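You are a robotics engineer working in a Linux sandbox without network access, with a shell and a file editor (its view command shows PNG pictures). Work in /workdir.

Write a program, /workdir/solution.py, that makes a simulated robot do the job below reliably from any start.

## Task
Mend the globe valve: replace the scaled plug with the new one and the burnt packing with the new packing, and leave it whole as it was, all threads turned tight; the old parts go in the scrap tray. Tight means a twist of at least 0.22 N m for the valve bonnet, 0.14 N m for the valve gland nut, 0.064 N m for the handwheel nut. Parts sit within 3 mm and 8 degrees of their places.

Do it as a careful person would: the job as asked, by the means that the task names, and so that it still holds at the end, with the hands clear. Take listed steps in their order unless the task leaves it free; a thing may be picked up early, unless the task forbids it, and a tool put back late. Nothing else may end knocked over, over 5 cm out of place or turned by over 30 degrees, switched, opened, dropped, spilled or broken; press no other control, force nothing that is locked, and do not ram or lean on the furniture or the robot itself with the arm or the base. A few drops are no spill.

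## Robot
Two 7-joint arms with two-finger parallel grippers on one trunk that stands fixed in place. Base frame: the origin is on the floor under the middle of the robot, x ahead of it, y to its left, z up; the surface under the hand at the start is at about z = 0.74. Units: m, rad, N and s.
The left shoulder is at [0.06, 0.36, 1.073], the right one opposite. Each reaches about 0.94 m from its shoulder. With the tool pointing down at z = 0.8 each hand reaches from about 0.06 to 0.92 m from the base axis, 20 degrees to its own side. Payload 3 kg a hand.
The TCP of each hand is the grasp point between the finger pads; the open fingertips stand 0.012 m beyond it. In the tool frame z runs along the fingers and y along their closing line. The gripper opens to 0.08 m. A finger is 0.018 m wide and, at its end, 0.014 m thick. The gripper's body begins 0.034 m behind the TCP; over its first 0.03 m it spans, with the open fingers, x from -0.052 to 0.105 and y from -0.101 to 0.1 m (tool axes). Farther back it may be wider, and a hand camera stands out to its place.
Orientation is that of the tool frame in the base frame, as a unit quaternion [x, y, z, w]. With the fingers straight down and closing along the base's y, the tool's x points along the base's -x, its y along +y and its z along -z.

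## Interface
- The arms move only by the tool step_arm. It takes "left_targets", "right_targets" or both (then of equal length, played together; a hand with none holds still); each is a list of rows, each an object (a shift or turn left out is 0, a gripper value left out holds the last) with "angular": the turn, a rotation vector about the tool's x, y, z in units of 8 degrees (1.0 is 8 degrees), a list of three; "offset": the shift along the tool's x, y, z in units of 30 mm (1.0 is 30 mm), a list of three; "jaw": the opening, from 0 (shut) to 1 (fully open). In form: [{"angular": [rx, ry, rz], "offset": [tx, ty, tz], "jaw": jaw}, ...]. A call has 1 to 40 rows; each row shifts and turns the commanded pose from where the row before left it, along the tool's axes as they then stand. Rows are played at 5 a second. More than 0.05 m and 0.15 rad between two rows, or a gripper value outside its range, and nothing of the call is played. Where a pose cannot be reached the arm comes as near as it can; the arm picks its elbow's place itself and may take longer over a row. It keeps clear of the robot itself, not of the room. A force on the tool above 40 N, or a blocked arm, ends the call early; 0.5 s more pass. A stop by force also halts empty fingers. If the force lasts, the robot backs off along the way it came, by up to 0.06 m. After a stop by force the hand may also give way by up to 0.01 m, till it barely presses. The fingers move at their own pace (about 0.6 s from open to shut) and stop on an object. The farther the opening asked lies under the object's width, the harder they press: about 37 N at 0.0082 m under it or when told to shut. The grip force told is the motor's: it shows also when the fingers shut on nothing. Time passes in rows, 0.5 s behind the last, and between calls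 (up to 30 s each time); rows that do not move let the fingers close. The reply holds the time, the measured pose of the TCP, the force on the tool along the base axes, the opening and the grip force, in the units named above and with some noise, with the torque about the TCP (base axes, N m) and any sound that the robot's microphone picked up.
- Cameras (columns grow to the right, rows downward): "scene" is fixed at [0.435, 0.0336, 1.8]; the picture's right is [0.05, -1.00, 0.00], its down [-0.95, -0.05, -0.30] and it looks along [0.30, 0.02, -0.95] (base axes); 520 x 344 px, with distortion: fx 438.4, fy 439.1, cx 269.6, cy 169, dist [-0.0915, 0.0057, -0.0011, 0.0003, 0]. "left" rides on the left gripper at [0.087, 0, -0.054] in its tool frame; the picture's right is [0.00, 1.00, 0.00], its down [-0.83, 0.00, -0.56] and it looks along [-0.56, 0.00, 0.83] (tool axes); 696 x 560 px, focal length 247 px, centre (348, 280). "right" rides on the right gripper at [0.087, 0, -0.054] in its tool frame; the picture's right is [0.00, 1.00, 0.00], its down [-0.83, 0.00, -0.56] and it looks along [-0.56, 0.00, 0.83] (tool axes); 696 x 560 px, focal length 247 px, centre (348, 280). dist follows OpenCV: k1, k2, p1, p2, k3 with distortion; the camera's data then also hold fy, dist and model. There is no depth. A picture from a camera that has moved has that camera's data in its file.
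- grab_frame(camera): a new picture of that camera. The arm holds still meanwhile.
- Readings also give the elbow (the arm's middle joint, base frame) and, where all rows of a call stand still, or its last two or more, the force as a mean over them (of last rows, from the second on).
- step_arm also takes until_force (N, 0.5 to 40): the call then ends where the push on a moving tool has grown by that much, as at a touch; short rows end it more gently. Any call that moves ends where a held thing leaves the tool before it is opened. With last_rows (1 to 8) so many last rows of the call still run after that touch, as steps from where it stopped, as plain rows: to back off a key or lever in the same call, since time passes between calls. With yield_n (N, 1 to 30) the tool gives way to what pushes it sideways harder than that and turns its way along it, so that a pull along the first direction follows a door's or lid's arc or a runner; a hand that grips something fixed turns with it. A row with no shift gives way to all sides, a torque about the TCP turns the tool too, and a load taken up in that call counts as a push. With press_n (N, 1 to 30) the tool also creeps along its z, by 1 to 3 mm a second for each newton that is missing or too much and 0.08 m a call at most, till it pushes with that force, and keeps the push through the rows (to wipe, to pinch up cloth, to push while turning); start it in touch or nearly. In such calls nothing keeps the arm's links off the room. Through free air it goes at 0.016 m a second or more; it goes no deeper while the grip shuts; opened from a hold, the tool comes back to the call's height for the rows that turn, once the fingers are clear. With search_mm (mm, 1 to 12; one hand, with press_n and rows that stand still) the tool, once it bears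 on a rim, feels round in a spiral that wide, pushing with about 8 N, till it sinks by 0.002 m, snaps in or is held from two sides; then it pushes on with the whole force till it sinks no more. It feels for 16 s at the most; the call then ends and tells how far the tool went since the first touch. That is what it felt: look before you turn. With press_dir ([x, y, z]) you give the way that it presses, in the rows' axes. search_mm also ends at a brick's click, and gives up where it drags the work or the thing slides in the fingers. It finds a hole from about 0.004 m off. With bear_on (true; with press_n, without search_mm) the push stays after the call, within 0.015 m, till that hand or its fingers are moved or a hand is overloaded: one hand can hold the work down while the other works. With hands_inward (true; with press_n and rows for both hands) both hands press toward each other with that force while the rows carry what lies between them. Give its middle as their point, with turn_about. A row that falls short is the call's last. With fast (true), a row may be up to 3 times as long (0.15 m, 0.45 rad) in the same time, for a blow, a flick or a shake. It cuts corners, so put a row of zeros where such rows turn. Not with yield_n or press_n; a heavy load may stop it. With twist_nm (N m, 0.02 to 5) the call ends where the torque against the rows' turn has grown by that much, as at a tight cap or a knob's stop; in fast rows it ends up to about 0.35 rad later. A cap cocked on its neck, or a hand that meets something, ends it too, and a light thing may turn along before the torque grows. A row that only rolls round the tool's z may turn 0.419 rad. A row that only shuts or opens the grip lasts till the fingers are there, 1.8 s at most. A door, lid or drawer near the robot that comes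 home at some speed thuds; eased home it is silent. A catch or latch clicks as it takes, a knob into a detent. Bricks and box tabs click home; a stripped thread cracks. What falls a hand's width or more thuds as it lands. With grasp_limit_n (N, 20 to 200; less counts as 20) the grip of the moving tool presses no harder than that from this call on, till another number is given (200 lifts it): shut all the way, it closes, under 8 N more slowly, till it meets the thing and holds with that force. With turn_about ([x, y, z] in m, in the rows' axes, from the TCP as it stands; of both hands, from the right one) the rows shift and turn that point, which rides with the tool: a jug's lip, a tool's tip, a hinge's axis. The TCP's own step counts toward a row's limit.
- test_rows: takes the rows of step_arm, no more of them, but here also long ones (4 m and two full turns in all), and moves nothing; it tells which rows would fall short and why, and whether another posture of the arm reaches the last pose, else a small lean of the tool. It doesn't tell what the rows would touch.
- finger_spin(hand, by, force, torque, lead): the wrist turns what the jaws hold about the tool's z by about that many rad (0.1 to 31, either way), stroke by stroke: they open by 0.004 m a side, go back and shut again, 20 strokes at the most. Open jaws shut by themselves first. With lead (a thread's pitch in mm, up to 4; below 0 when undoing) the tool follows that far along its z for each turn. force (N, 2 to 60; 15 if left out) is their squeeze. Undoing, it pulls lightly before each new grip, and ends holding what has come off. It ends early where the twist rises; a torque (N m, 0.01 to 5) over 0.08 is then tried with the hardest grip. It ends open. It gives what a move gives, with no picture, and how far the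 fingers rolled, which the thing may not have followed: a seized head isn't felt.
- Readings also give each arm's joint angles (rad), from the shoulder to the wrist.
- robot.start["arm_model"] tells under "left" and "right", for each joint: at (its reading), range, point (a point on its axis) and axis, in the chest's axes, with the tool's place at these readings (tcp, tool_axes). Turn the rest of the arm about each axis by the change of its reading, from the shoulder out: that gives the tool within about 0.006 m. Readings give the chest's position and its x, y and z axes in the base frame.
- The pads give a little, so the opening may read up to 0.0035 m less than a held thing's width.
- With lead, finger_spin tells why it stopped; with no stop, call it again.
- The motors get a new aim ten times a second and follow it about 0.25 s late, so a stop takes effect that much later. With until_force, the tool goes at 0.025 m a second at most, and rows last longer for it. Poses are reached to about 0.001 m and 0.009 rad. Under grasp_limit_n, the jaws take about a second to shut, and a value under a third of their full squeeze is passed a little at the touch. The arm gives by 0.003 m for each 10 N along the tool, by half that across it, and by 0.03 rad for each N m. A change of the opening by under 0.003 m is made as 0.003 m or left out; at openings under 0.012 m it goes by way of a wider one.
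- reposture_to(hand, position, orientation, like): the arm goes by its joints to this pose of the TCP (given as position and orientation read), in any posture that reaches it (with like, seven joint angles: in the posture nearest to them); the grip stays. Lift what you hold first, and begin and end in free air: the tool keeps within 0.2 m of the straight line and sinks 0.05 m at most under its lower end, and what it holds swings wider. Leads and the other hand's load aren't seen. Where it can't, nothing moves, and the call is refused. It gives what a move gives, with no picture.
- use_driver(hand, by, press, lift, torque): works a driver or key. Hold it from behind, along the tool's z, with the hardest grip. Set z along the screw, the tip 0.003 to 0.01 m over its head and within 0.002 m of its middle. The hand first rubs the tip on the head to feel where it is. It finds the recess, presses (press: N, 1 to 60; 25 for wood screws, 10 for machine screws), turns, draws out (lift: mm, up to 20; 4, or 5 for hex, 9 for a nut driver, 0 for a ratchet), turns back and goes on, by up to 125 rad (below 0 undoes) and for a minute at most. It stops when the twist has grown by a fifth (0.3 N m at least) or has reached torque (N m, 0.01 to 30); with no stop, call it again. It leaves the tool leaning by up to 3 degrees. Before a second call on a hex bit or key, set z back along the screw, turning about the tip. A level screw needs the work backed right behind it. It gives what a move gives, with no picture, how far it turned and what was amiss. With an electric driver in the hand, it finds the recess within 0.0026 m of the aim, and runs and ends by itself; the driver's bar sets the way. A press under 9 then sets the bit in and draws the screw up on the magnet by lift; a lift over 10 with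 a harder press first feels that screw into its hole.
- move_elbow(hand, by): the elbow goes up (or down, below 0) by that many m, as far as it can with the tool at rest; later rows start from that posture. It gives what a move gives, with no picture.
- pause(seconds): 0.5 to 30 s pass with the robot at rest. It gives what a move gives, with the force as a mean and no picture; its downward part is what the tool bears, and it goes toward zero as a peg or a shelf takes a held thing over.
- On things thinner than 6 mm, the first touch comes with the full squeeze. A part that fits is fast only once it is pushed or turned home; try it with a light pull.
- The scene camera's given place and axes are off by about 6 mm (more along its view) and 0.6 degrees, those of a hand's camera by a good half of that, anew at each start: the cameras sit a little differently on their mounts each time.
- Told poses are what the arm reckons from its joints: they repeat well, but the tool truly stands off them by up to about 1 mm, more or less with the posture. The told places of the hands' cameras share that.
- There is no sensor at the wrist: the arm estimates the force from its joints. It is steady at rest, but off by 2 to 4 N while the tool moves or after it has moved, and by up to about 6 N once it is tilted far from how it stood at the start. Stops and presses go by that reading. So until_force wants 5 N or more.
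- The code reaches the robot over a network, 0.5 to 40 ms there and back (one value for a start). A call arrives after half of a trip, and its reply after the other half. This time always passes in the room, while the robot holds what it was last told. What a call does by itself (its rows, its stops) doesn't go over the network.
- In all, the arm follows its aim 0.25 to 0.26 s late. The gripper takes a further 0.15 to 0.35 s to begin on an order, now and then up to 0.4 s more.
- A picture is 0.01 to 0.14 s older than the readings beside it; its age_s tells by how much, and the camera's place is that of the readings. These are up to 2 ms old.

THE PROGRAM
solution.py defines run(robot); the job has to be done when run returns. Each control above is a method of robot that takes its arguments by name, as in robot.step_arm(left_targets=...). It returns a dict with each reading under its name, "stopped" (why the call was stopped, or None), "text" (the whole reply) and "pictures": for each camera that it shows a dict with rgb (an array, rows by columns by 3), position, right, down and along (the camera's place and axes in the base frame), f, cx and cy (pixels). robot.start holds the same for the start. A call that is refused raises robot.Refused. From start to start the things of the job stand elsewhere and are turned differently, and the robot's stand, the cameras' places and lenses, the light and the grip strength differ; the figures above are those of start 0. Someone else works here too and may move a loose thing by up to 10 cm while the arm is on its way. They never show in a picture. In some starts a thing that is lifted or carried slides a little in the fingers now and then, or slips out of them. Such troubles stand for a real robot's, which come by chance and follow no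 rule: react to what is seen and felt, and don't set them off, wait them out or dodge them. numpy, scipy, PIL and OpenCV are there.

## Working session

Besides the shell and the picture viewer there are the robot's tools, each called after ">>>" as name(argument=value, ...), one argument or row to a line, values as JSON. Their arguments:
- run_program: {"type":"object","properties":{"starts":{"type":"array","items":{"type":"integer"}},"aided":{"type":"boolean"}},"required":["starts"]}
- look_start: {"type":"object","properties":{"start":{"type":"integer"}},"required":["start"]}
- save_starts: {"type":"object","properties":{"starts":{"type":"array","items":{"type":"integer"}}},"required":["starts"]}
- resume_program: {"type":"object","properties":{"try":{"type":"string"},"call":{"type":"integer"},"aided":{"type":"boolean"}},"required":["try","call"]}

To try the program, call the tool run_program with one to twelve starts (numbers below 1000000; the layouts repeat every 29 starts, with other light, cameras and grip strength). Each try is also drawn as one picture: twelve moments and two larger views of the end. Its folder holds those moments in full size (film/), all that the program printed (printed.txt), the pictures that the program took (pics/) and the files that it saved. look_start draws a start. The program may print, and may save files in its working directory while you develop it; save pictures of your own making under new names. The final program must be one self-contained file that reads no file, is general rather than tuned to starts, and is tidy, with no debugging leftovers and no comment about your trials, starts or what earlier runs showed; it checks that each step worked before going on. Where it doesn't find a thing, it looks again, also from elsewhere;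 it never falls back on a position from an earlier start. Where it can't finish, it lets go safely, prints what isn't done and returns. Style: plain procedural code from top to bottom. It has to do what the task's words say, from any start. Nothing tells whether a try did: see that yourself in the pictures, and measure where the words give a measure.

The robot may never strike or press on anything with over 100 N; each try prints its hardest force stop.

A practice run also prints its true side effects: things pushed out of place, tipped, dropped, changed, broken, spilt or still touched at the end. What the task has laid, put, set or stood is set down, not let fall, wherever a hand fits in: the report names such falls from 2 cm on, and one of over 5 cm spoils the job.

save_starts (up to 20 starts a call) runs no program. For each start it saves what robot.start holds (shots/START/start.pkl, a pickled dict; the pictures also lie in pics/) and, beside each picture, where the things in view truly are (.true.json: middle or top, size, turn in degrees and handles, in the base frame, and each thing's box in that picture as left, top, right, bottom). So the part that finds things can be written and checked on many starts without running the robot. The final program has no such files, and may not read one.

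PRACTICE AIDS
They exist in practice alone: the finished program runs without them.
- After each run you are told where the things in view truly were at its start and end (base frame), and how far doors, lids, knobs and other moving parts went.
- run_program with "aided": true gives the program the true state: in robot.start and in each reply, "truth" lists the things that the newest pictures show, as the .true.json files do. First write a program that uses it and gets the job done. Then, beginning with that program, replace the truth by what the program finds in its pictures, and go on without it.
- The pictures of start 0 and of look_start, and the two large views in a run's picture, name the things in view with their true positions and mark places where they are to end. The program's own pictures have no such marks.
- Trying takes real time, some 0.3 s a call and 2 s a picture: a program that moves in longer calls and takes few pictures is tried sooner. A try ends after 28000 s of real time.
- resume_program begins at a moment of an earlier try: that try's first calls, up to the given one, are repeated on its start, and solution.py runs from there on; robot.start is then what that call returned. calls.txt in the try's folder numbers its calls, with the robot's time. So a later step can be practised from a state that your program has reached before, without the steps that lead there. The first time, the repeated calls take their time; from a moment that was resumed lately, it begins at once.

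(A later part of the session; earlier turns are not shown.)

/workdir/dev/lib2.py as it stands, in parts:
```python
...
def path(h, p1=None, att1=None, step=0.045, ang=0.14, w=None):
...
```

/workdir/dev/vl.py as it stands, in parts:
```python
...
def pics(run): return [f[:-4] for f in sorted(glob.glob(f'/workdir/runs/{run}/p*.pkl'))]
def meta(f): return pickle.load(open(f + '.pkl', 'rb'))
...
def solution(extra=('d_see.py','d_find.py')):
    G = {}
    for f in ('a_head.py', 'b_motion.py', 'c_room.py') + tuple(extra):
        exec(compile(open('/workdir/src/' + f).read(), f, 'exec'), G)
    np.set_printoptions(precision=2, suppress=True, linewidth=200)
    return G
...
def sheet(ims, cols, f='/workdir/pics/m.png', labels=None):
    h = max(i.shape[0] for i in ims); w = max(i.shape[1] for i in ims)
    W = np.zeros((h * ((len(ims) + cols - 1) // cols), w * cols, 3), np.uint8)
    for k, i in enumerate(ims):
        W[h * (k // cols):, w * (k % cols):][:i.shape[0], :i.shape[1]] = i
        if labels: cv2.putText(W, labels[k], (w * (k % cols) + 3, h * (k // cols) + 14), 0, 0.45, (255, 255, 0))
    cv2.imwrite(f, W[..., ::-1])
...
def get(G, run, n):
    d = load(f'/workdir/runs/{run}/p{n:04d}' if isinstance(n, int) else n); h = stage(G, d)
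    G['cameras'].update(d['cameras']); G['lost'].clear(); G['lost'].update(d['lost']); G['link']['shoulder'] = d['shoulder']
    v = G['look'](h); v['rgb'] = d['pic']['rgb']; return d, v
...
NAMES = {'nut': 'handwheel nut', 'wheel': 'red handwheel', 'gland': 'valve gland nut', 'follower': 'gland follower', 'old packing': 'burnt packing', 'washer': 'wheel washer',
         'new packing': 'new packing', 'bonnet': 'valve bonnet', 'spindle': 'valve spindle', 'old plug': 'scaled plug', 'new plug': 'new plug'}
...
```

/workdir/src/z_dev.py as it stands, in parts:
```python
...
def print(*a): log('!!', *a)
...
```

```bash
cd /workdir; for s in 0 5 12 2 3 18; do echo == $s; grep "@L new packing\|#.*pic" runs/036_start$s/log.txt | grep -B1 "@L new packing" | grep -v "^--" | paste - - | cut -c1-140 | head -6; done; cat > dev/at.py <<'E'
# at.py half name run:n ...   crops round the true place of a part
import sys; sys.path.insert(0,'/workdir/dev')
import vl, cv2, numpy as np
G=vl.solution(); ims=[];lab=[]; r=int(sys.argv[1]); name=sys.argv[2]
for a in sys.argv[3:]:
    run,ns=a.split(':')
    for n in ns.split(','):
        d,v=vl.get(G,run,int(n)); u,w=G['project'](v,np.array(d['known'][vl.NAMES[name]]['centre'])).clip(0,[695,559]).astype(int)
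        im=cv2.copyMakeBorder(v['rgb'],r,r,r,r,0)[w:w+2*r,u:u+2*r]
        ims.append(cv2.resize(im,(260,260),interpolation=cv2.INTER_CUBIC)[::-1,::-1].copy()); lab.append(run[9:]+':'+n)
vl.sheet(ims,min(6,len(ims)),labels=lab)
E
```

```text
== 0
  #57 pic left	@L new packing True [0.63, 0.73] err=[-0.5  0.   0.5] tilt=0/0 0.74
   #479 pic left	@L new packing False [0.25, 0.25]
  #485 pic left	@L new packing True [0.76] err=[-0.3 -0.5  0.5] tilt=0/0 0.74
   #492 pic left	@L new packing False [0.2, 0.2]
  #498 pic left	@L new packing True [0.75] err=[-0.5 -0.4  0.5] tilt=0/0 0.74
   #505 pic left	@L new packing False [0.3, 0.3]
== 5
  #57 pic left	@L new packing True [0.78] err=[ 0.1 -0.2  0.5] tilt=0/0 0.749
   #389 pic left	@L new packing False [0.28, 0.29]
  #395 pic left	@L new packing True [0.83] err=[ 0.7 -0.4  0.5] tilt=0/0 0.749
   #402 pic left	@L new packing False [0.17, 0.18]
  #408 pic left	@L new packing True [0.67] err=[ 0.3 -0.5  0.5] tilt=0/0 0.749
   #415 pic left	@L new packing False [0.31, 0.31]
== 12
  #57 pic left	@L new packing True [0.51, 0.51] err=[ 8.7 -0.9 -3.5] tilt=0/90 0.74
   #411 pic left	@L new packing True [0.47, 0.49] err=[ 0.5 -0.6 -0.4] tilt=90/90 0.74
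   #418 pic left	@L new packing False [0.17, 0.17]
  #424 pic left	@L new packing True [0.51, 0.51] err=[ 1.8 -1.  -0.4] tilt=90/90 0.74
   #431 pic left	@L new packing False [0.29, 0.3]
  #437 pic left	@L new packing True [0.54, 0.54] err=[ 1.7 -1.1 -0.4] tilt=90/90 0.74
== 2
  #57 pic left	@L new packing True [0.38, 0.38] err=[0.4 0.4 0.5] tilt=0/0 0.749
   #393 pic left	@L new packing True [0.09, 0.87] err=[0.2 0.3 0.5] tilt=0/0 0.749
   #400 pic left	@L new packing True [0.4, 0.4] err=[0.6 0.1 0.5] tilt=0/0 0.749
   #409 pic left	@L new packing True [0.86] err=[ 0.4 -0.2  0.5] tilt=0/0 0.749
== 3
  #57 pic left	@L new packing True [0.61, 0.61] err=[-2.4 -0.2  0.5] tilt=0/0 0.74
   #510 pic left	@L new packing False [0.25, 0.25]
  #516 pic left	@L new packing True [0.43, 0.67] err=[-2.4  0.1  0.5] tilt=0/0 0.74
   #523 pic left	@L new packing True [0.44, 0.44] err=[ 0.5 -0.2  0.5] tilt=0/0 0.74
   #540 pic left	@L new packing True [0.83] err=[-0.1  0.7  0.5] tilt=0/0 0.74
   #547 pic left	@L new packing True [0.85] err=[-1.2  1.   0.5] tilt=0/0 0.74
== 18
  #57 pic left	@L new packing True [0.72] err=[-0.8 -1.5  0.5] tilt=0/180 0.74
   #411 pic left	@L new packing True [0.43, 0.43] err=[-0.8 -1.3  0.5] tilt=0/180 0.74
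   #420 pic left	@L new packing True [0.8] err=[-1.1 -1.4  0.5] tilt=0/180 0.74
   #429 pic left	@L new packing True [0.78] err=[-0.2 -1.5  0.5] tilt=0/180 0.74
   #446 pic left	@L new packing True [0.75] err=[-1.1 -0.2  0.5] tilt=0/180 0.74
   #456 pic right	@L new packing True [0.64, 0.64] err=[-0.4 -0.2  0.5] tilt=0/180 0.74
```

```bash
cd /workdir; python dev/at.py 50 "new packing" 036_start0:479,485 036_start5:389,395 036_start12:57,411,418 036_start2:57,400 036_start3:510,523 036_start18:411; sed -n 420,432p runs/036_start2/log.txt | cut -c1-190;  sed -n 430,456p runs/036_start18/log.txt | cut -c1-190
```

```text
> fetch new packing t=546
 > pick_up left new packing -0.04360578197393439 0.0 t=546
   #397 [549] l step n=1  p=[0.673  0.3328 0.9709] yaw=-2 t=0 d=[ 0.8 -0.5  0.9] F=[-0.4, 0.0, 0.5] Mz=0.06 w=0.034 q3=-0.3 q7=-0.1
   #398 [550] l step n=3  p=[0.6734 0.3325 0.8128] yaw=-2 t=0 d=[ 1.2 -0.8  0.8] F=[0.2, 0.3, 0.0] Mz=0.14 w=0.034 q3=-0.3 q7=-0.2
   #400 pic left
@L new packing True [0.4, 0.4] err=[0.6 0.1 0.5] tilt=0/0 0.749
   #401 [553] l step n=1  p=[0.6737 0.3319 0.7827] yaw=-2 t=0 d=[ 1.1 -1.2  0.7] F=[-0.6, -0.1, 0.1] Mz=-0.02 w=0.034 q3=-0.2 q7=-0.2
   #402 [555] l step n=12 {'until_force': 6} p=[0.6734 0.332  0.7734] yaw=-2 t=0 d=[ 0.8 -1.1 15.4] F=[-0.8, -0.4, 1.4] Mz=0.13 w=0.034 q3=-0.2 q7=-0.2
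        | stopped in row 7 (left hand): touch
  < Setback pick_up something is in the way of the fingers at the new packing
 < Setback fetch something is in the way of the fingers at the new packing
!! Setback while trying to fit the new packing: something is in the way of the fingers at the new packing.
> make_safe t=555
 > pick_up left new packing -0.09150890622303609 0.0 t=566
   #408 [569] l step n=8  p=[0.8379 0.288  0.9684] yaw=-5 t=0 d=[-1.3 -0.5 -1.6] F=[-0.1, -0.9, 0.1] Mz=-0.12 w=0.035 q3=-0.2 q7=-0.1
   #409 [570] l step n=3  p=[0.8369 0.2881 0.801 ] yaw=-5 t=0 d=[-2.3 -0.4 -2. ] F=[0.4, 0.1, -0.6] Mz=-0.02 w=0.035 q3=-0.2 q7=-0.1
   #411 pic left
@L new packing True [0.43, 0.43] err=[-0.8 -1.3  0.5] tilt=0/180 0.74
   #412 [573] l step n=1  p=[0.8368 0.2884 0.771 ] yaw=-5 t=0 d=[-2.4 -0.3 -2. ] F=[0.3, -0.4, -0.1] Mz=-0.14 w=0.035 q3=-0.2 q7=-0.1
   #413 [576] l step n=12 {'until_force': 6} p=[0.8375 0.2884 0.7615] yaw=-5 t=0 d=[-1.7 -0.3 12.5] F=[-1.8, -0.8, 0.8] Mz=0.0 w=0.035 q3=-0.2 q7=-0.1
        | stopped in row 8 (left hand): touch
  < Setback pick_up something is in the way of the fingers at the new packing
 < Setback fetch something is in the way of the fingers at the new packing
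!! Setback while trying to fit the new packing: something is in the way of the fingers at the new packing.
> make_safe t=576
  #414 [578] l step n=4  p=[0.8377 0.2881 0.9682] yaw=-5 t=0 d=[-1.5 -0.6 -1.8] F=[0.5, -0.2, -2.1] Mz=-0.02 w=0.035 q3=-0.2 q7=-0.0
 > release_wheel t=578
> fetch new packing t=578
 > pick_up left new packing 0.6941918347678191 0.0 t=578
   #417 [580] l step n=3  p=[0.8381 0.2884 0.9678] yaw=40 t=0 d=[-1.1 -0.3 -2.2] F=[0.9, -1.3, -0.5] Mz=0.03 w=0.035 q3=-0.3 q7=0.7
   #418 [581] l step n=3  p=[0.8387 0.289  0.8037] yaw=40 t=0 d=[-0.5  0.3  0.7] F=[0.4, -1.1, 0.5] Mz=-0.15 w=0.035 q3=-0.2 q7=0.7
   #420 pic left
@L new packing True [0.8] err=[-1.1 -1.4  0.5] tilt=0/180 0.74
   #421 [584] l step n=1  p=[0.8375 0.2886 0.7724] yaw=40 t=0 d=[-1.4  0.  -0.6] F=[-0.6, -0.8, 0.3] Mz=-0.16 w=0.035 q3=-0.2 q7=0.7
   #422 [586] l step n=12 {'until_force': 6} p=[0.8385 0.2885 0.7615] yaw=40 t=0 d=[-0.4 -0.1 12.5] F=[0.4, -0.7, -0.6] Mz=0.14 w=0.035 q3=-0.2 q7=0.7
        | stopped in row 9 (left hand): touch
  < Setback pick_up something is in the way of the fingers at the new packing
 < Setback fetch something is in the way of the fingers at the new packing
!! Setback while trying to fit the new packing: something is in the way of the fingers at the new packing.
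> make_safe t=586
```

View /workdir/pics/m.png

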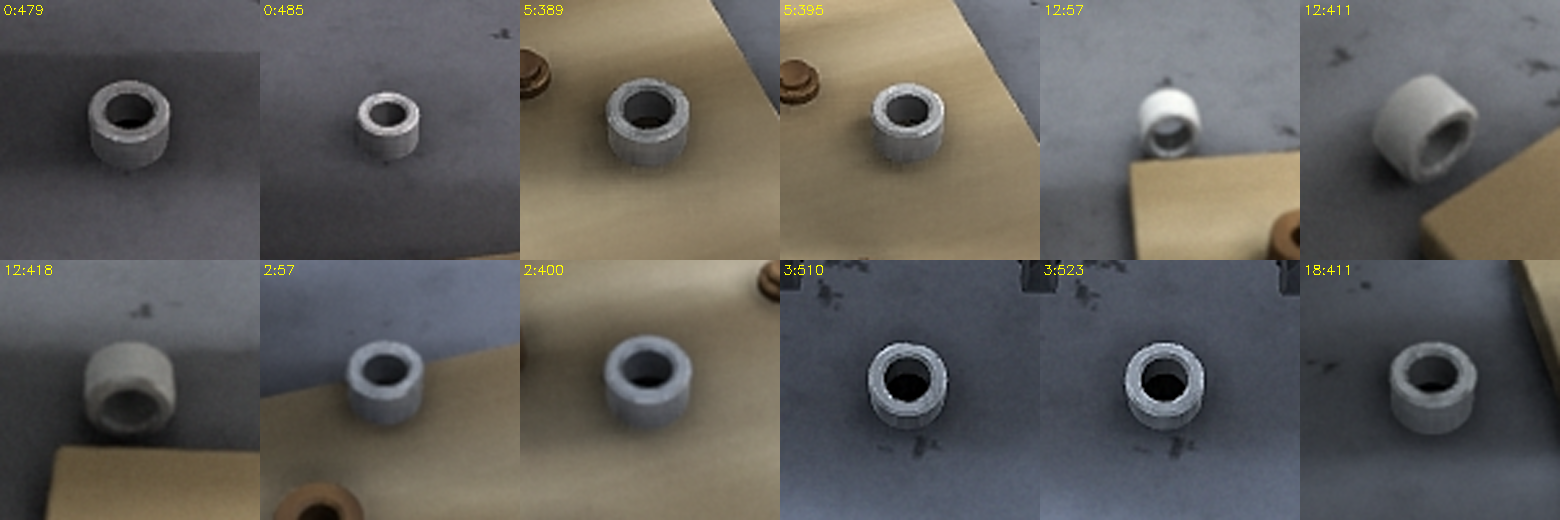

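```bash
cd /workdir; sed -n 660,696p runs/036_start18/log.txt | cut -c1-170 | grep -v "^ *|.*touch"; python - <<'E'
import sys; sys.path.insert(0,'/workdir/dev')
import vl,numpy as np,glob
for r in sorted(glob.glob('runs/036_*')):
    r=r[5:]; o=[];last=None
    for f in vl.pics(r):
        k=vl.meta(f)['known']
        if 'wheel washer' in k and 'red handwheel' in k:
            e=(1000*(np.array(k['wheel washer']['centre'])-k['red handwheel']['centre'])).round().astype(int).tolist()
            if (last is None or np.abs(np.subtract(e,last)).max()>1) and np.abs(e).max()<30: o.append(f'{f[-4:]}:{e}'); last=e
    print(r,*o[1:8])
E
```

```text
   #578 [916] r step n=12 {'until_force': 6} p=[ 0.655  -0.009   0.7524] yaw=16 t=0 d=[-0.  -0.1  3.4] F=[1.4, 0.5, -0.3] Mz=0.15 w=0.072 q3=0.0 q7=0.3
   #579 [917] r step n=1  p=[ 0.6553 -0.0089  0.7535] yaw=16 t=0 d=[ 0.3 -0.  -0.1] F=[1.3, 1.1, -0.5] Mz=0.07 w=0.072 q3=0.0 q7=0.3
   #580 [919] r step n=1  p=[ 0.6553 -0.0089  0.7537] yaw=16 t=0 d=[ 0.3 -0.   0.1] F=[1.2, 1.0, -0.6] Mz=0.07 w=0.0536 q3=0.0 q7=0.3
   #581 [920] r step n=1  p=[ 0.6551 -0.0093  0.7826] yaw=16 t=0 d=[ 0.1 -0.4 -1. ] F=[0.2, 0.0, -0.6] Mz=0.06 w=0.0536 q3=0.0 q7=0.3
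> lower_onto right 0.155 0.1755 0.07300178309109706 t=920
  #582 [921] r step n=5  p=[ 0.6541 -0.0085  0.9699] yaw=16 t=0 d=[-0.9  0.4 -0.1] F=[0.6, -1.1, -2.4] Mz=-0.07 w=0.0536 q3=0.0 q7=0.3
  #584 [923] r step n=4  p=[ 0.783  -0.0699  0.9707] yaw=22 t=0 d=[-0.   0.2  0.7] F=[-0.5, -1.7, -1.0] Mz=0.01 w=0.0536 q3=0.0 q7=0.0
  #585 [924] r step n=1  p=[ 0.783  -0.0701  0.9542] yaw=22 t=0 d=[-0. -0. -0.] F=[0.1, -0.6, -0.1] Mz=0.15 w=0.0536 q3=0.0 q7=0.0
  #587 pic right
@V 0.62 [ 0.783  -0.0703] [-1.  -0.3]
@g wheel [ 0.2  0.  13.7] err=[-0.3 -0.2 -0.7] tilt=0/0
@G wheel [ 0.2  0.  13.7] -0.1 err=[-0.3 -0.2 -0.7] tilt=0/0
  #588 [926] r step n=2  p=[ 0.7827 -0.0701  0.9354] yaw=4 t=0 d=[-0.5  0.2  0.2] F=[0.0, -0.9, 1.1] Mz=0.05 w=0.0534 q3=-0.0 q7=0.3
  #589 [928] r step n=10 {'until_force': 6} p=[ 0.7835 -0.07    0.9089] yaw=4 t=0 d=[0.3 0.3 3.2] F=[0.0, 0.3, 4.8] Mz=0.16 w=0.0534 q3=-0.0 q7=0.3
 #590 [930] r step n=1  p=[ 0.7836 -0.07    0.909 ] yaw=4 t=0 d=[0.4 0.3 3.3] F=[0.5, 0.5, 0.7] Mz=0.18 w=0.0713 q3=-0.0 q7=0.3
> search_on_valve wheel t=930
  #591 [931] r step n=1  p=[ 0.7834 -0.0703  0.945 ] yaw=4 t=0 d=[ 0.2  0.  -0.5] F=[0.9, -0.4, -0.8] Mz=0.04 w=0.0713 q3=-0.0 q7=0.3
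  #592 [932] r step n=2  p=[ 0.783  -0.0697  0.9462] yaw=22 t=0 d=[0.  0.6 0.7] F=[-0.3, -0.2, -0.5] Mz=0.03 w=0.08 q3=0.0 q7=0.0
  #594 pic right
@V 0.51 [ 0.783  -0.0703] [-1.  -0.3]
@H wheel 0.0 None 1.0
=== step 17 fit the washer call=594 t=933
> search_on_valve washer t=933
  #595 [934] r step n=1  p=[ 0.7831 -0.0697  0.9462] yaw=22 t=0 d=[0.1 0.6 0.7] F=[-0.4, 0.0, -0.6] Mz=0.03 w=0.08 q3=0.0 q7=0.0
  #596 [935] r step n=1  p=[ 0.783  -0.0697  0.9462] yaw=22 t=0 d=[0.  0.6 0.7] F=[-0.3, -0.2, -0.6] Mz=0.04 w=0.08 q3=0.0 q7=0.0
  #598 pic right
@V 0.55 [ 0.783  -0.0703] [-1.  -0.3]
@H washer None None None
  #599 [937] r step n=1  p=[ 0.7828 -0.0703  0.9456] yaw=22 t=0 d=[-0.2  0.   0.1] F=[0.2, -0.2, -0.1] Mz=0.04 w=0.08 q3=0.0 q7=0.0
  #600 [938] r step n=3  p=[ 0.7832 -0.0708  0.9457] yaw=62 t=0 d=[ 0.2 -0.5  0.2] F=[0.1, -0.3, 0.2] Mz=-0.03 w=0.08 q3=0.1 q7=-0.7
  #602 pic right
@V 0.56 [ 0.783  -0.0703] [-1.  -0.3]
@H washer None None None
!! Setback while trying to fit the washer: the washer is not on the valve.
> make_safe t=939
 > release_wheel t=939
036_start0 0205:[7, 6, 7]
036_start12
036_start18 0594:[-4, -14, 6]
036_start19
036_start2
036_start3
036_start4
036_start5
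036_start6
036_start7
036_start8
036_start9
```

```bash
cd /workdir; sed -n 575,632p runs/036_start18/log.txt | cut -c1-210 | grep -v "^ *|.*touch" | tail -42; sed -n 268,312p runs/036_start3/log.txt | cut -c1-150 | awk 'NR<14 || NR>36'
```

```text
> tighten right gland 0.33 t=772
  #539 [803] r fing n=0 {'by': 7, 'force': 30, 'torque': 0.33, 'lead': 1.3} p=[ 0.7832 -0.0701  0.8858] yaw=61 t=0 d=[-0.3 -0.4  1.1] F=[-0.4, -1.2, 0.1] Mz=0.13 w=0.0453 q3=-0.1 q7=-0.2
       | fingers rolled: 4.084
       | strokes: 4
       | stopped: the twist at the wrist rose to the torque asked for
  #540 [804] r step n=1  p=[ 0.7833 -0.0702  0.8847] yaw=34 t=0 d=[ 0.1 -0.1 -0.3] F=[0.0, -1.2, 0.3] Mz=0.1 w=0.0453 q3=-0.1 q7=-0.2
  #541 [818] r fing n=0 {'by': 7, 'force': 30, 'torque': 0.33, 'lead': 1.3} p=[ 0.7834 -0.07    0.8849] yaw=34 t=0 d=[ 0.2  0.1 -0.1] F=[-2.6, -0.4, 0.5] Mz=0.04 w=0.0453 q3=-0.1 q7=0.3
       | fingers rolled: 0.384
       | strokes: 2
       | stopped: the twist at the wrist rose to the torque asked for
  #542 [819] r step n=1  p=[ 0.7834 -0.07    0.8849] yaw=2 t=0 d=[ 0.   0.  -0.1] F=[-2.5, -0.4, 0.7] Mz=0.04 w=0.0453 q3=-0.1 q7=0.3
  #543 [833] r fing n=0 {'by': 7, 'force': 30, 'torque': 0.33, 'lead': 1.3} p=[ 0.7833 -0.0697  0.885 ] yaw=2 t=0 d=[-0.1  0.3  0. ] F=[-0.5, -0.9, -0.4] Mz=0.02 w=0.0453 q3=-0.2 q7=0.8
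       | fingers rolled: 0.384
       | strokes: 2
       | stopped: the twist at the wrist rose to the torque asked for
  #544 [834] r step n=1  p=[ 0.7833 -0.0697  0.885 ] yaw=-28 t=0 d=[0. 0. 0.] F=[-0.4, -0.9, -0.3] Mz=0.02 w=0.0453 q3=-0.2 q7=0.8
  #545 [848] r fing n=0 {'by': 7, 'force': 30, 'torque': 0.33, 'lead': 1.3} p=[ 0.7835 -0.0697  0.8849] yaw=-28 t=0 d=[ 0.2  0.  -0.1] F=[0.6, -1.3, 0.2] Mz=-0.01 w=0.0453 q3=-0.3 q7=1.3
       | fingers rolled: 0.384
       | strokes: 2
       | stopped: the twist at the wrist rose to the torque asked for
  #546 [849] r step n=1  p=[ 0.7835 -0.0697  0.8849] yaw=-58 t=0 d=[ 0.   0.  -0.1] F=[0.6, -1.2, 0.0] Mz=0.0 w=0.0453 q3=-0.3 q7=1.3
  #547 [872] r fing n=0 {'by': 7, 'force': 30, 'torque': 0.33, 'lead': 1.3} p=[ 0.7836 -0.0697  0.885 ] yaw=-58 t=0 d=[0.1 0.  0. ] F=[-2.0, -1.7, -1.2] Mz=0.11 w=0.0453 q3=0.1 q7=-1.2
       | fingers rolled: 0.314
       | strokes: 2
       | stopped: the twist at the wrist rose to the torque asked for
  #548 [873] r step n=1  p=[ 0.7836 -0.0697  0.8849] yaw=93 t=0 d=[ 0.   0.  -0.1] F=[-2.1, -1.6, -1.3] Mz=0.12 w=0.0453 q3=0.1 q7=-1.2
 < Setback tighten the gland does not get tight
!! Setback while trying to tighten the gland nut and, through it, the bonnet: the gland does not get tight.
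> make_safe t=873
  #549 [874] r step n=2  p=[ 0.7836 -0.0701  0.97  ] yaw=93 t=0 d=[ 0.  -0.4  0. ] F=[1.2, -0.2, -0.2] Mz=-0.08 w=0.0453 q3=0.2 q7=-1.2
 > release_wheel t=874
 #550 [875] r step n=1  p=[ 0.7836 -0.0694  0.9459] yaw=93 t=0 d=[0.  0.3 0.4] F=[-0.2, -0.8, 1.0] Mz=-0.03 w=0.0453 q3=0.2 q7=-1.2
 #551 [877] r step n=5  p=[ 0.7841 -0.0697  0.9459] yaw=22 t=0 d=[0.6 0.  0.4] F=[0.1, -2.0, -0.1] Mz=0.11 w=0.0453 q3=-0.0 q7=-0.0
 #553 pic right
@V 0.54 [ 0.7816 -0.0705] [-2.4 -0.5]
 #554 [879] r step n=3  p=[ 0.7832 -0.0687  0.9456] yaw=67 t=0 d=[-0.3  1.   0.1] F=[-1.1, -1.8, -1.0] Mz=0.06 w=0.0453 q3=0.1 q7=-0.8
 #555 [880] r step n=1  p=[ 0.7815 -0.0696  0.8996] yaw=67 t=0 d=[-0.1  0.9  2.4] F=[0.9, 0.4, -0.7] Mz=-0.01 w=0.0453 q3=0.1 q7=-0.8
 #556 [881] r step n=3 {'until_force': 8} p=[ 0.7818 -0.0699  0.8847] yaw=67 t=0 d=[ 0.2  0.6 -0.5] F=[-0.3, -1.0, 0.3] Mz=0.01 w=0.0453 q3=0.1 q7=-0.8
> tighten right gland 0.33 t=881
  #557 [893] r fing n=0 {'by': 7, 'force': 30, 'torque': 0.33, 'lead': 1.3} p=[ 0.7833 -0.0708  0.8849] yaw=67 t=0 d=[ 1.7 -0.3 -0.3] F=[-1.7, -2.7, 0.0] Mz=0.13 w=0.0449 q3=0.1 q7=-0.7
       | fingers rolled: 0.017
       | strokes: 2
  #267 [422] l step n=8  p=[0.7326 0.0816 0.8589] yaw=-102 t=38 d=[-1.1  3.6  0.9] F=[-5.0, 8.7, 5.0] Mz=-0.02 w=0.0275 q3=-1.1 q7=-1.4
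  #268 [423] l step n=4  p=[0.7328 0.0803 0.8599] yaw=-102 t=38 d=[-0.9  2.3 -2.6] F=[-3.9, 5.9, -1.6] Mz=-0.01 w=0.0275 q3=-1.1 q7=-1.5
  #269 [424] l step n=1  p=[0.7328 0.0803 0.8598] yaw=-102 t=38 d=[-0.9  2.3  1.8] F=[-7.8, 7.3, 7.3] Mz=0.02 w=0.0275 q3=-1.1 q7=-1.4
  #270 [428] l step n=10  p=[0.7321 0.0823 0.8595] yaw=-212 t=38 d=[ 0.3 -0.2  1.5] F=[-2.8, -1.1, 3.7] Mz=-0.06 w=0.0284 q3=0.3 q7=-3.3
  #271 [430] l step n=8  p=[0.733  0.0818 0.8598] yaw=-102 t=38 d=[-0.7  3.8  1.8] F=[-5.3, 7.7, 9.0] Mz=0.06 w=0.0281 q3=-1.1 q7=-1.4
  #272 [431] l step n=4  p=[0.7328 0.0801 0.8607] yaw=-102 t=38 d=[-0.9  2.1 -1.8] F=[-2.3, 4.6, 1.2] Mz=-0.02 w=0.0281 q3=-1.1 q7=-1.4
  #273 [432] l step n=1  p=[0.7329 0.0801 0.8606] yaw=-102 t=38 d=[-0.8  2.1  2.6] F=[-7.3, 5.9, 11.3] Mz=-0.01 w=0.0281 q3=-1.1 q7=-1.4
  #274 [436] l step n=10  p=[0.732  0.0824 0.8582] yaw=-212 t=38 d=[ 0.2 -0.1  0.2] F=[-1.6, 1.6, 1.0] Mz=-0.12 w=0.0284 q3=0.3 q7=-3.3
  #275 [438] l step n=8  p=[0.7326 0.0814 0.8591] yaw=-102 t=38 d=[-1.1  3.4  1.1] F=[-5.7, 8.7, 6.2] Mz=-0.04 w=0.0284 q3=-1.1 q7=-1.5
  #276 [439] l step n=4  p=[0.7326 0.0803 0.8596] yaw=-102 t=38 d=[-1.1  2.3 -2.9] F=[-4.6, 5.2, -2.2] Mz=-0.1 w=0.0284 q3=-1.1 q7=-1.5
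  #277 [440] l step n=1  p=[0.7328 0.0804 0.8592] yaw=-102 t=38 d=[-0.9  2.4  1.2] F=[-6.5, 6.7, 5.9] Mz=-0.06 w=0.0284 q3=-1.1 q7=-1.5
  #278 [444] l step n=10  p=[0.7316 0.0826 0.8589] yaw=-212 t=38 d=[-0.2  0.1  0.9] F=[-2.1, -0.2, 4.6] Mz=-0.04 w=0.0275 q3=0.3 q7=-3.3
  #279 [446] l step n=8  p=[0.733  0.0817 0.8591] yaw=-102 t=38 d=[-0.7  3.7  1.1] F=[-5.2, 7.3, 6.6] Mz=-0.12 w=0.0275 q3=-1.1 q7=-1.5
  #303 [494] l step n=8  p=[0.7328 0.0812 0.8589] yaw=-102 t=38 d=[-0.9  3.2  0.9] F=[-4.0, 4.5, 6.8] Mz=0.02 w=0.0275 q3=-1.1 q7=-1.5
  #304 [495] l step n=4  p=[0.7329 0.0804 0.8596] yaw=-102 t=38 d=[-0.8  2.4 -2.9] F=[-2.9, 3.8, 0.0] Mz=0.1 w=0.0275 q3=-1.1 q7=-1.5
  #305 [496] l step n=1  p=[0.7328 0.0805 0.8595] yaw=-102 t=38 d=[-0.9  2.5  1.5] F=[-3.8, 3.8, 6.3] Mz=0.13 w=0.0275 q3=-1.1 q7=-1.5
  #306 [499] l step n=10  p=[0.7319 0.0821 0.8593] yaw=-212 t=38 d=[ 0.1 -0.4  1.3] F=[-2.1, -0.6, 4.9] Mz=-0.06 w=0.0284 q3=0.3 q7=-3.3
 < Setback unscrew the bonnet does not come off its thread
 #307 [500] l step n=1  p=[0.7319 0.0825 0.8578] yaw=-212 t=38 d=[ 0.1 -0.  -0.2] F=[-0.8, -1.0, 1.7] Mz=0.05 w=0.0464 q3=0.3 q7=-3.3
 #308 [501] l step n=1  p=[0.6987 0.1038 0.8677] yaw=-212 t=38 d=[ 0.7 -0.2 -0.3] F=[-1.5, 0.4, 2.0] Mz=-0.11 w=0.0464 q3=0.3 q7=-3.3
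 #309 [502] l step n=4  p=[0.698  0.1042 0.9699] yaw=-212 t=0 d=[-0.   0.2 -0.1] F=[-0.3, 0.4, -0.4] Mz=-0.08 w=0.0464 q3=0.3 q7=-3.2
!! Setback while trying to undo the bonnet: the bonnet does not come off its thread.
```

```bash
cd /workdir; grep -n "@V" runs/036_start3/log.txt | head -12 | tr '\n' ' '; echo; sed -n 312,345p runs/036_start3/log.txt | cut -c1-150; for d in runs/03[56]_*; do echo -n "${d:5}: "; grep "> tighten\|fingers rolled" $d/log.txt | sed 's/.*> tighten \S* \(\S*\).*/| \1/; s/.*rolled: //' | tr '\n' ' '; echo; done
```

```text
53:@V 0.55 [0.7346 0.0803] [-0.4  0.3] 61:@V 0.69 [0.7338 0.0806] [-1.2  0.6] 118:@V 0.7 [0.7331 0.0806] [-1.9  0.6] 144:@V 0.66 [0.7337 0.081 ] [-1.3  1. ] 186:@V 0.57 [0.7339 0.0812] [-1.1  0.2] 211:@V 0.62 [0.7343 0.0809] [-0.7 -0.1] 318:@V 0.53 [0.7314 0.0829] [-1.6  0.9] 339:@V 0.61 [0.7318 0.083 ] [-1.2  1. ] 396:@V 0.59 [0.7319 0.0832] [-1.1  1.2] 422:@V 0.64 [0.7313 0.0831] [-1.7  1.1] 489:@V 0.75 [0.7312 0.0831] [-1.8  1.1] 499:@V 0.74 [0.7318 0.0833] [-1.2  1.3] 
!! Setback while trying to undo the bonnet: the bonnet does not come off its thread.
> make_safe t=502
 > release_wheel t=502
 #311 [505] l step n=12  p=[0.7341 0.0804 0.9706] yaw=-22 t=0 d=[-0.2 -0.5  0.6] F=[-0.7, 0.6, -0.4] Mz=0.03 w=0.0464 q3=-0.2 q7=-0.1
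 #312 [506] l step n=1  p=[0.7339 0.0808 0.9464] yaw=-22 t=0 d=[-0.4 -0.1  0.9] F=[-0.5, -0.2, 0.5] Mz=0.0 w=0.0464 q3=-0.2 q7=-0.1
 #314 pic left
@V 0.53 [0.7314 0.0829] [-1.6  0.9]
 #317 [510] l step n=12  p=[0.6948 0.1055 0.9698] yaw=-212 t=38 d=[-0.3 -0.5 -0.2] F=[-1.9, 0.2, 1.3] Mz=-0.15 w=0.0464 q3=0.5 q7=-3.1
 #318 [511] l step n=2  p=[0.6953 0.106  0.8676] yaw=-212 t=38 d=[ 0.2 -0.  -0.4] F=[-0.8, 0.8, 2.5] Mz=-0.07 w=0.0464 q3=0.2 q7=-3.0
 #319 [512] l step n=1  p=[0.7189 0.0914 0.8579] yaw=-212 t=38 d=[ 0.2  0.4 -0.1] F=[-1.3, 0.4, 1.1] Mz=-0.11 w=0.0464 q3=0.2 q7=-3.0
 #320 [513] l step n=3 {'until_force': 8} p=[0.7289 0.0844 0.8578] yaw=-212 t=38 d=[ 0.1 -0.2 -0.2] F=[-1.3, 0.5, 1.0] Mz=-0.2 w=0.0464 q3=0.2 q7=-3.0
> unscrew left bonnet -0.5669748557330395 1.152887321460723 t=513
  #321 [514] l step n=1  p=[0.729  0.0843 0.8577] yaw=-212 t=38 d=[ 0.2 -0.3 -0.3] F=[-1.4, 0.2, 1.2] Mz=-0.18 w=0.0284 q3=0.2 q7=-3.0
  #322 [518] l step n=14  p=[0.7302 0.0795 0.8579] yaw=-114 t=38 d=[ 0.  -0.7 -0.1] F=[3.8, -1.7, 2.0] Mz=-0.07 w=0.0284 q3=-1.0 q7=-1.6
  #323 [519] l step n=4  p=[0.7306 0.0803 0.862 ] yaw=-114 t=38 d=[ 0.4  0.1 -0.5] F=[1.1, -0.9, -0.5] Mz=0.04 w=0.0284 q3=-1.0 q7=-1.6
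 #324 [520] l step n=4 {'until_force': 6} p=[0.7305 0.0794 0.8583] yaw=-114 t=38 d=[ 0.3 -0.8  3.8] F=[0.0, -0.3, 2.5] Mz=-0.02 w=0.0281 q3=-1.0 q7=-1
      | stopped in row 4 (left hand): touch
 #325 [522] l step n=1  p=[0.7301 0.0808 0.8585] yaw=-114 t=38 d=[-0.1  0.6  0.2] F=[0.3, 0.2, 2.8] Mz=-0.03 w=0.0461 q3=-1.0 q7=-1.6
 #326 [523] l step n=1  p=[0.7135 0.0431 0.8681] yaw=-114 t=38 d=[-0.4 -0.5 -0.2] F=[-1.2, 0.1, 1.6] Mz=-0.08 w=0.0461 q3=-1.0 q7=-1.5
 #327 [524] l step n=4  p=[0.7143 0.0437 0.9701] yaw=-114 t=0 d=[0.4 0.1 0.1] F=[-0.9, 1.4, 0.3] Mz=-0.04 w=0.0461 q3=-0.8 q7=-1.8
=== step 7 scrap the burnt packing call=327 t=524
> lift_off left old packing t=524
  #329 [525] l step n=2  p=[0.7138 0.0435 1.0508] yaw=-114 t=0 d=[-0.1 -0.1  0.8] F=[-1.4, 0.2, 0.2] Mz=0.0 w=0.0461 q3=-0.8 q7=-1.8
  #330 [527] l repo n=0  p=[0.7138 0.0441 1.0501] yaw=-114 t=0 d=[-0.1  0.5  0.1] F=[-0.4, 0.3, -0.1] Mz=0.01 w=0.0461 q3=0.0 q7=-1.5
  #332 [529] l step n=6  p=[0.732  0.0822 0.9699] yaw=-22 t=0 d=[ 0.6 -0.7 -0.1] F=[-0.6, 1.0, -0.3] Mz=-0.07 w=0.0342 q3=-0.2 q7=-0.1
  #333 [530] l step n=1  p=[0.7313 0.0821 0.9462] yaw=-22 t=0 d=[-0.1 -0.8  0.7] F=[-0.5, 0.2, -0.2] Mz=-0.08 w=0.0342 q3=-0.2 q7=-0.1
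  #335 pic left
@V 0.61 [0.7318 0.083 ] [-1.2  1. ]
  #336 [532] l step n=1  p=[0.7327 0.0823 0.8954] yaw=-22 t=0 d=[ 0.9 -0.7 -0.1] F=[-1.3, 0.0, 0.0] Mz=-0.06 w=0.0342 q3=-0.2 q7=-0.1
  #337 [533] l step n=3 {'until_force': 8} p=[0.7324 0.0827 0.8837] yaw=-22 t=0 d=[ 0.6 -0.3  0.2] F=[-0.2, 0.1, 0.6] Mz=-0.03 w=0.0342 q3=-0.2 q7=-0.
  #338 [534] l step n=1  p=[0.7324 0.0827 0.8837] yaw=-22 t=0 d=[ 0.6 -0.3  0.2] F=[-0.2, 0.1, 0.5] Mz=-0.03 w=0.0165 q3=-0.2 q7=-0.1
 > draw_off left t=534
   #339 [537] l step n=12 {'until_force': 14} p=[0.7323 0.0826 0.9411] yaw=-22 t=0 d=[ 0.5 -0.4  0.1] F=[0.3, 0.4, -1.1] Mz=-0.05 w=0.0165 q3=-0.2 q7=
> release_wheel t=537
035_start1: | gland 0.646 0.035 | nut 0.977 0.035 
035_start12: 
035_start18: 
035_start20: | gland 1.187 0.035 | nut 1.1 0.035 
035_start24: | gland 2.67 0.384 0.017 | nut 0.925 0.0 
035_start25: | gland 3.473 0.017 | nut 1.239 0.035 
036_start0: 
036_start12: 
036_start18: | gland 4.084 0.384 0.384 0.384 0.314 | gland 0.017 
036_start19: | gland 0.646 0.035 | nut 0.925 0.0 
036_start2: | gland 3.107 0.035 | nut 1.501 0.035 
036_start3: | gland 2.862 0.384 0.035 | nut 1.78 0.035 
036_start4: | gland 4.485 0.506 0.035 | nut 0.209 0.401 0.035 
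036_start5: 
036_start6: | gland 2.862 0.017 | nut 0.925 0.035 
036_start7: | gland 0.628 0.384 0.017 | nut 0.942 0.017 
036_start8: | gland 0.646 0.367 0.017 | nut 1.047 0.035 
036_start9: | gland 3.107 0.017 | nut 0.995 0.017 
```

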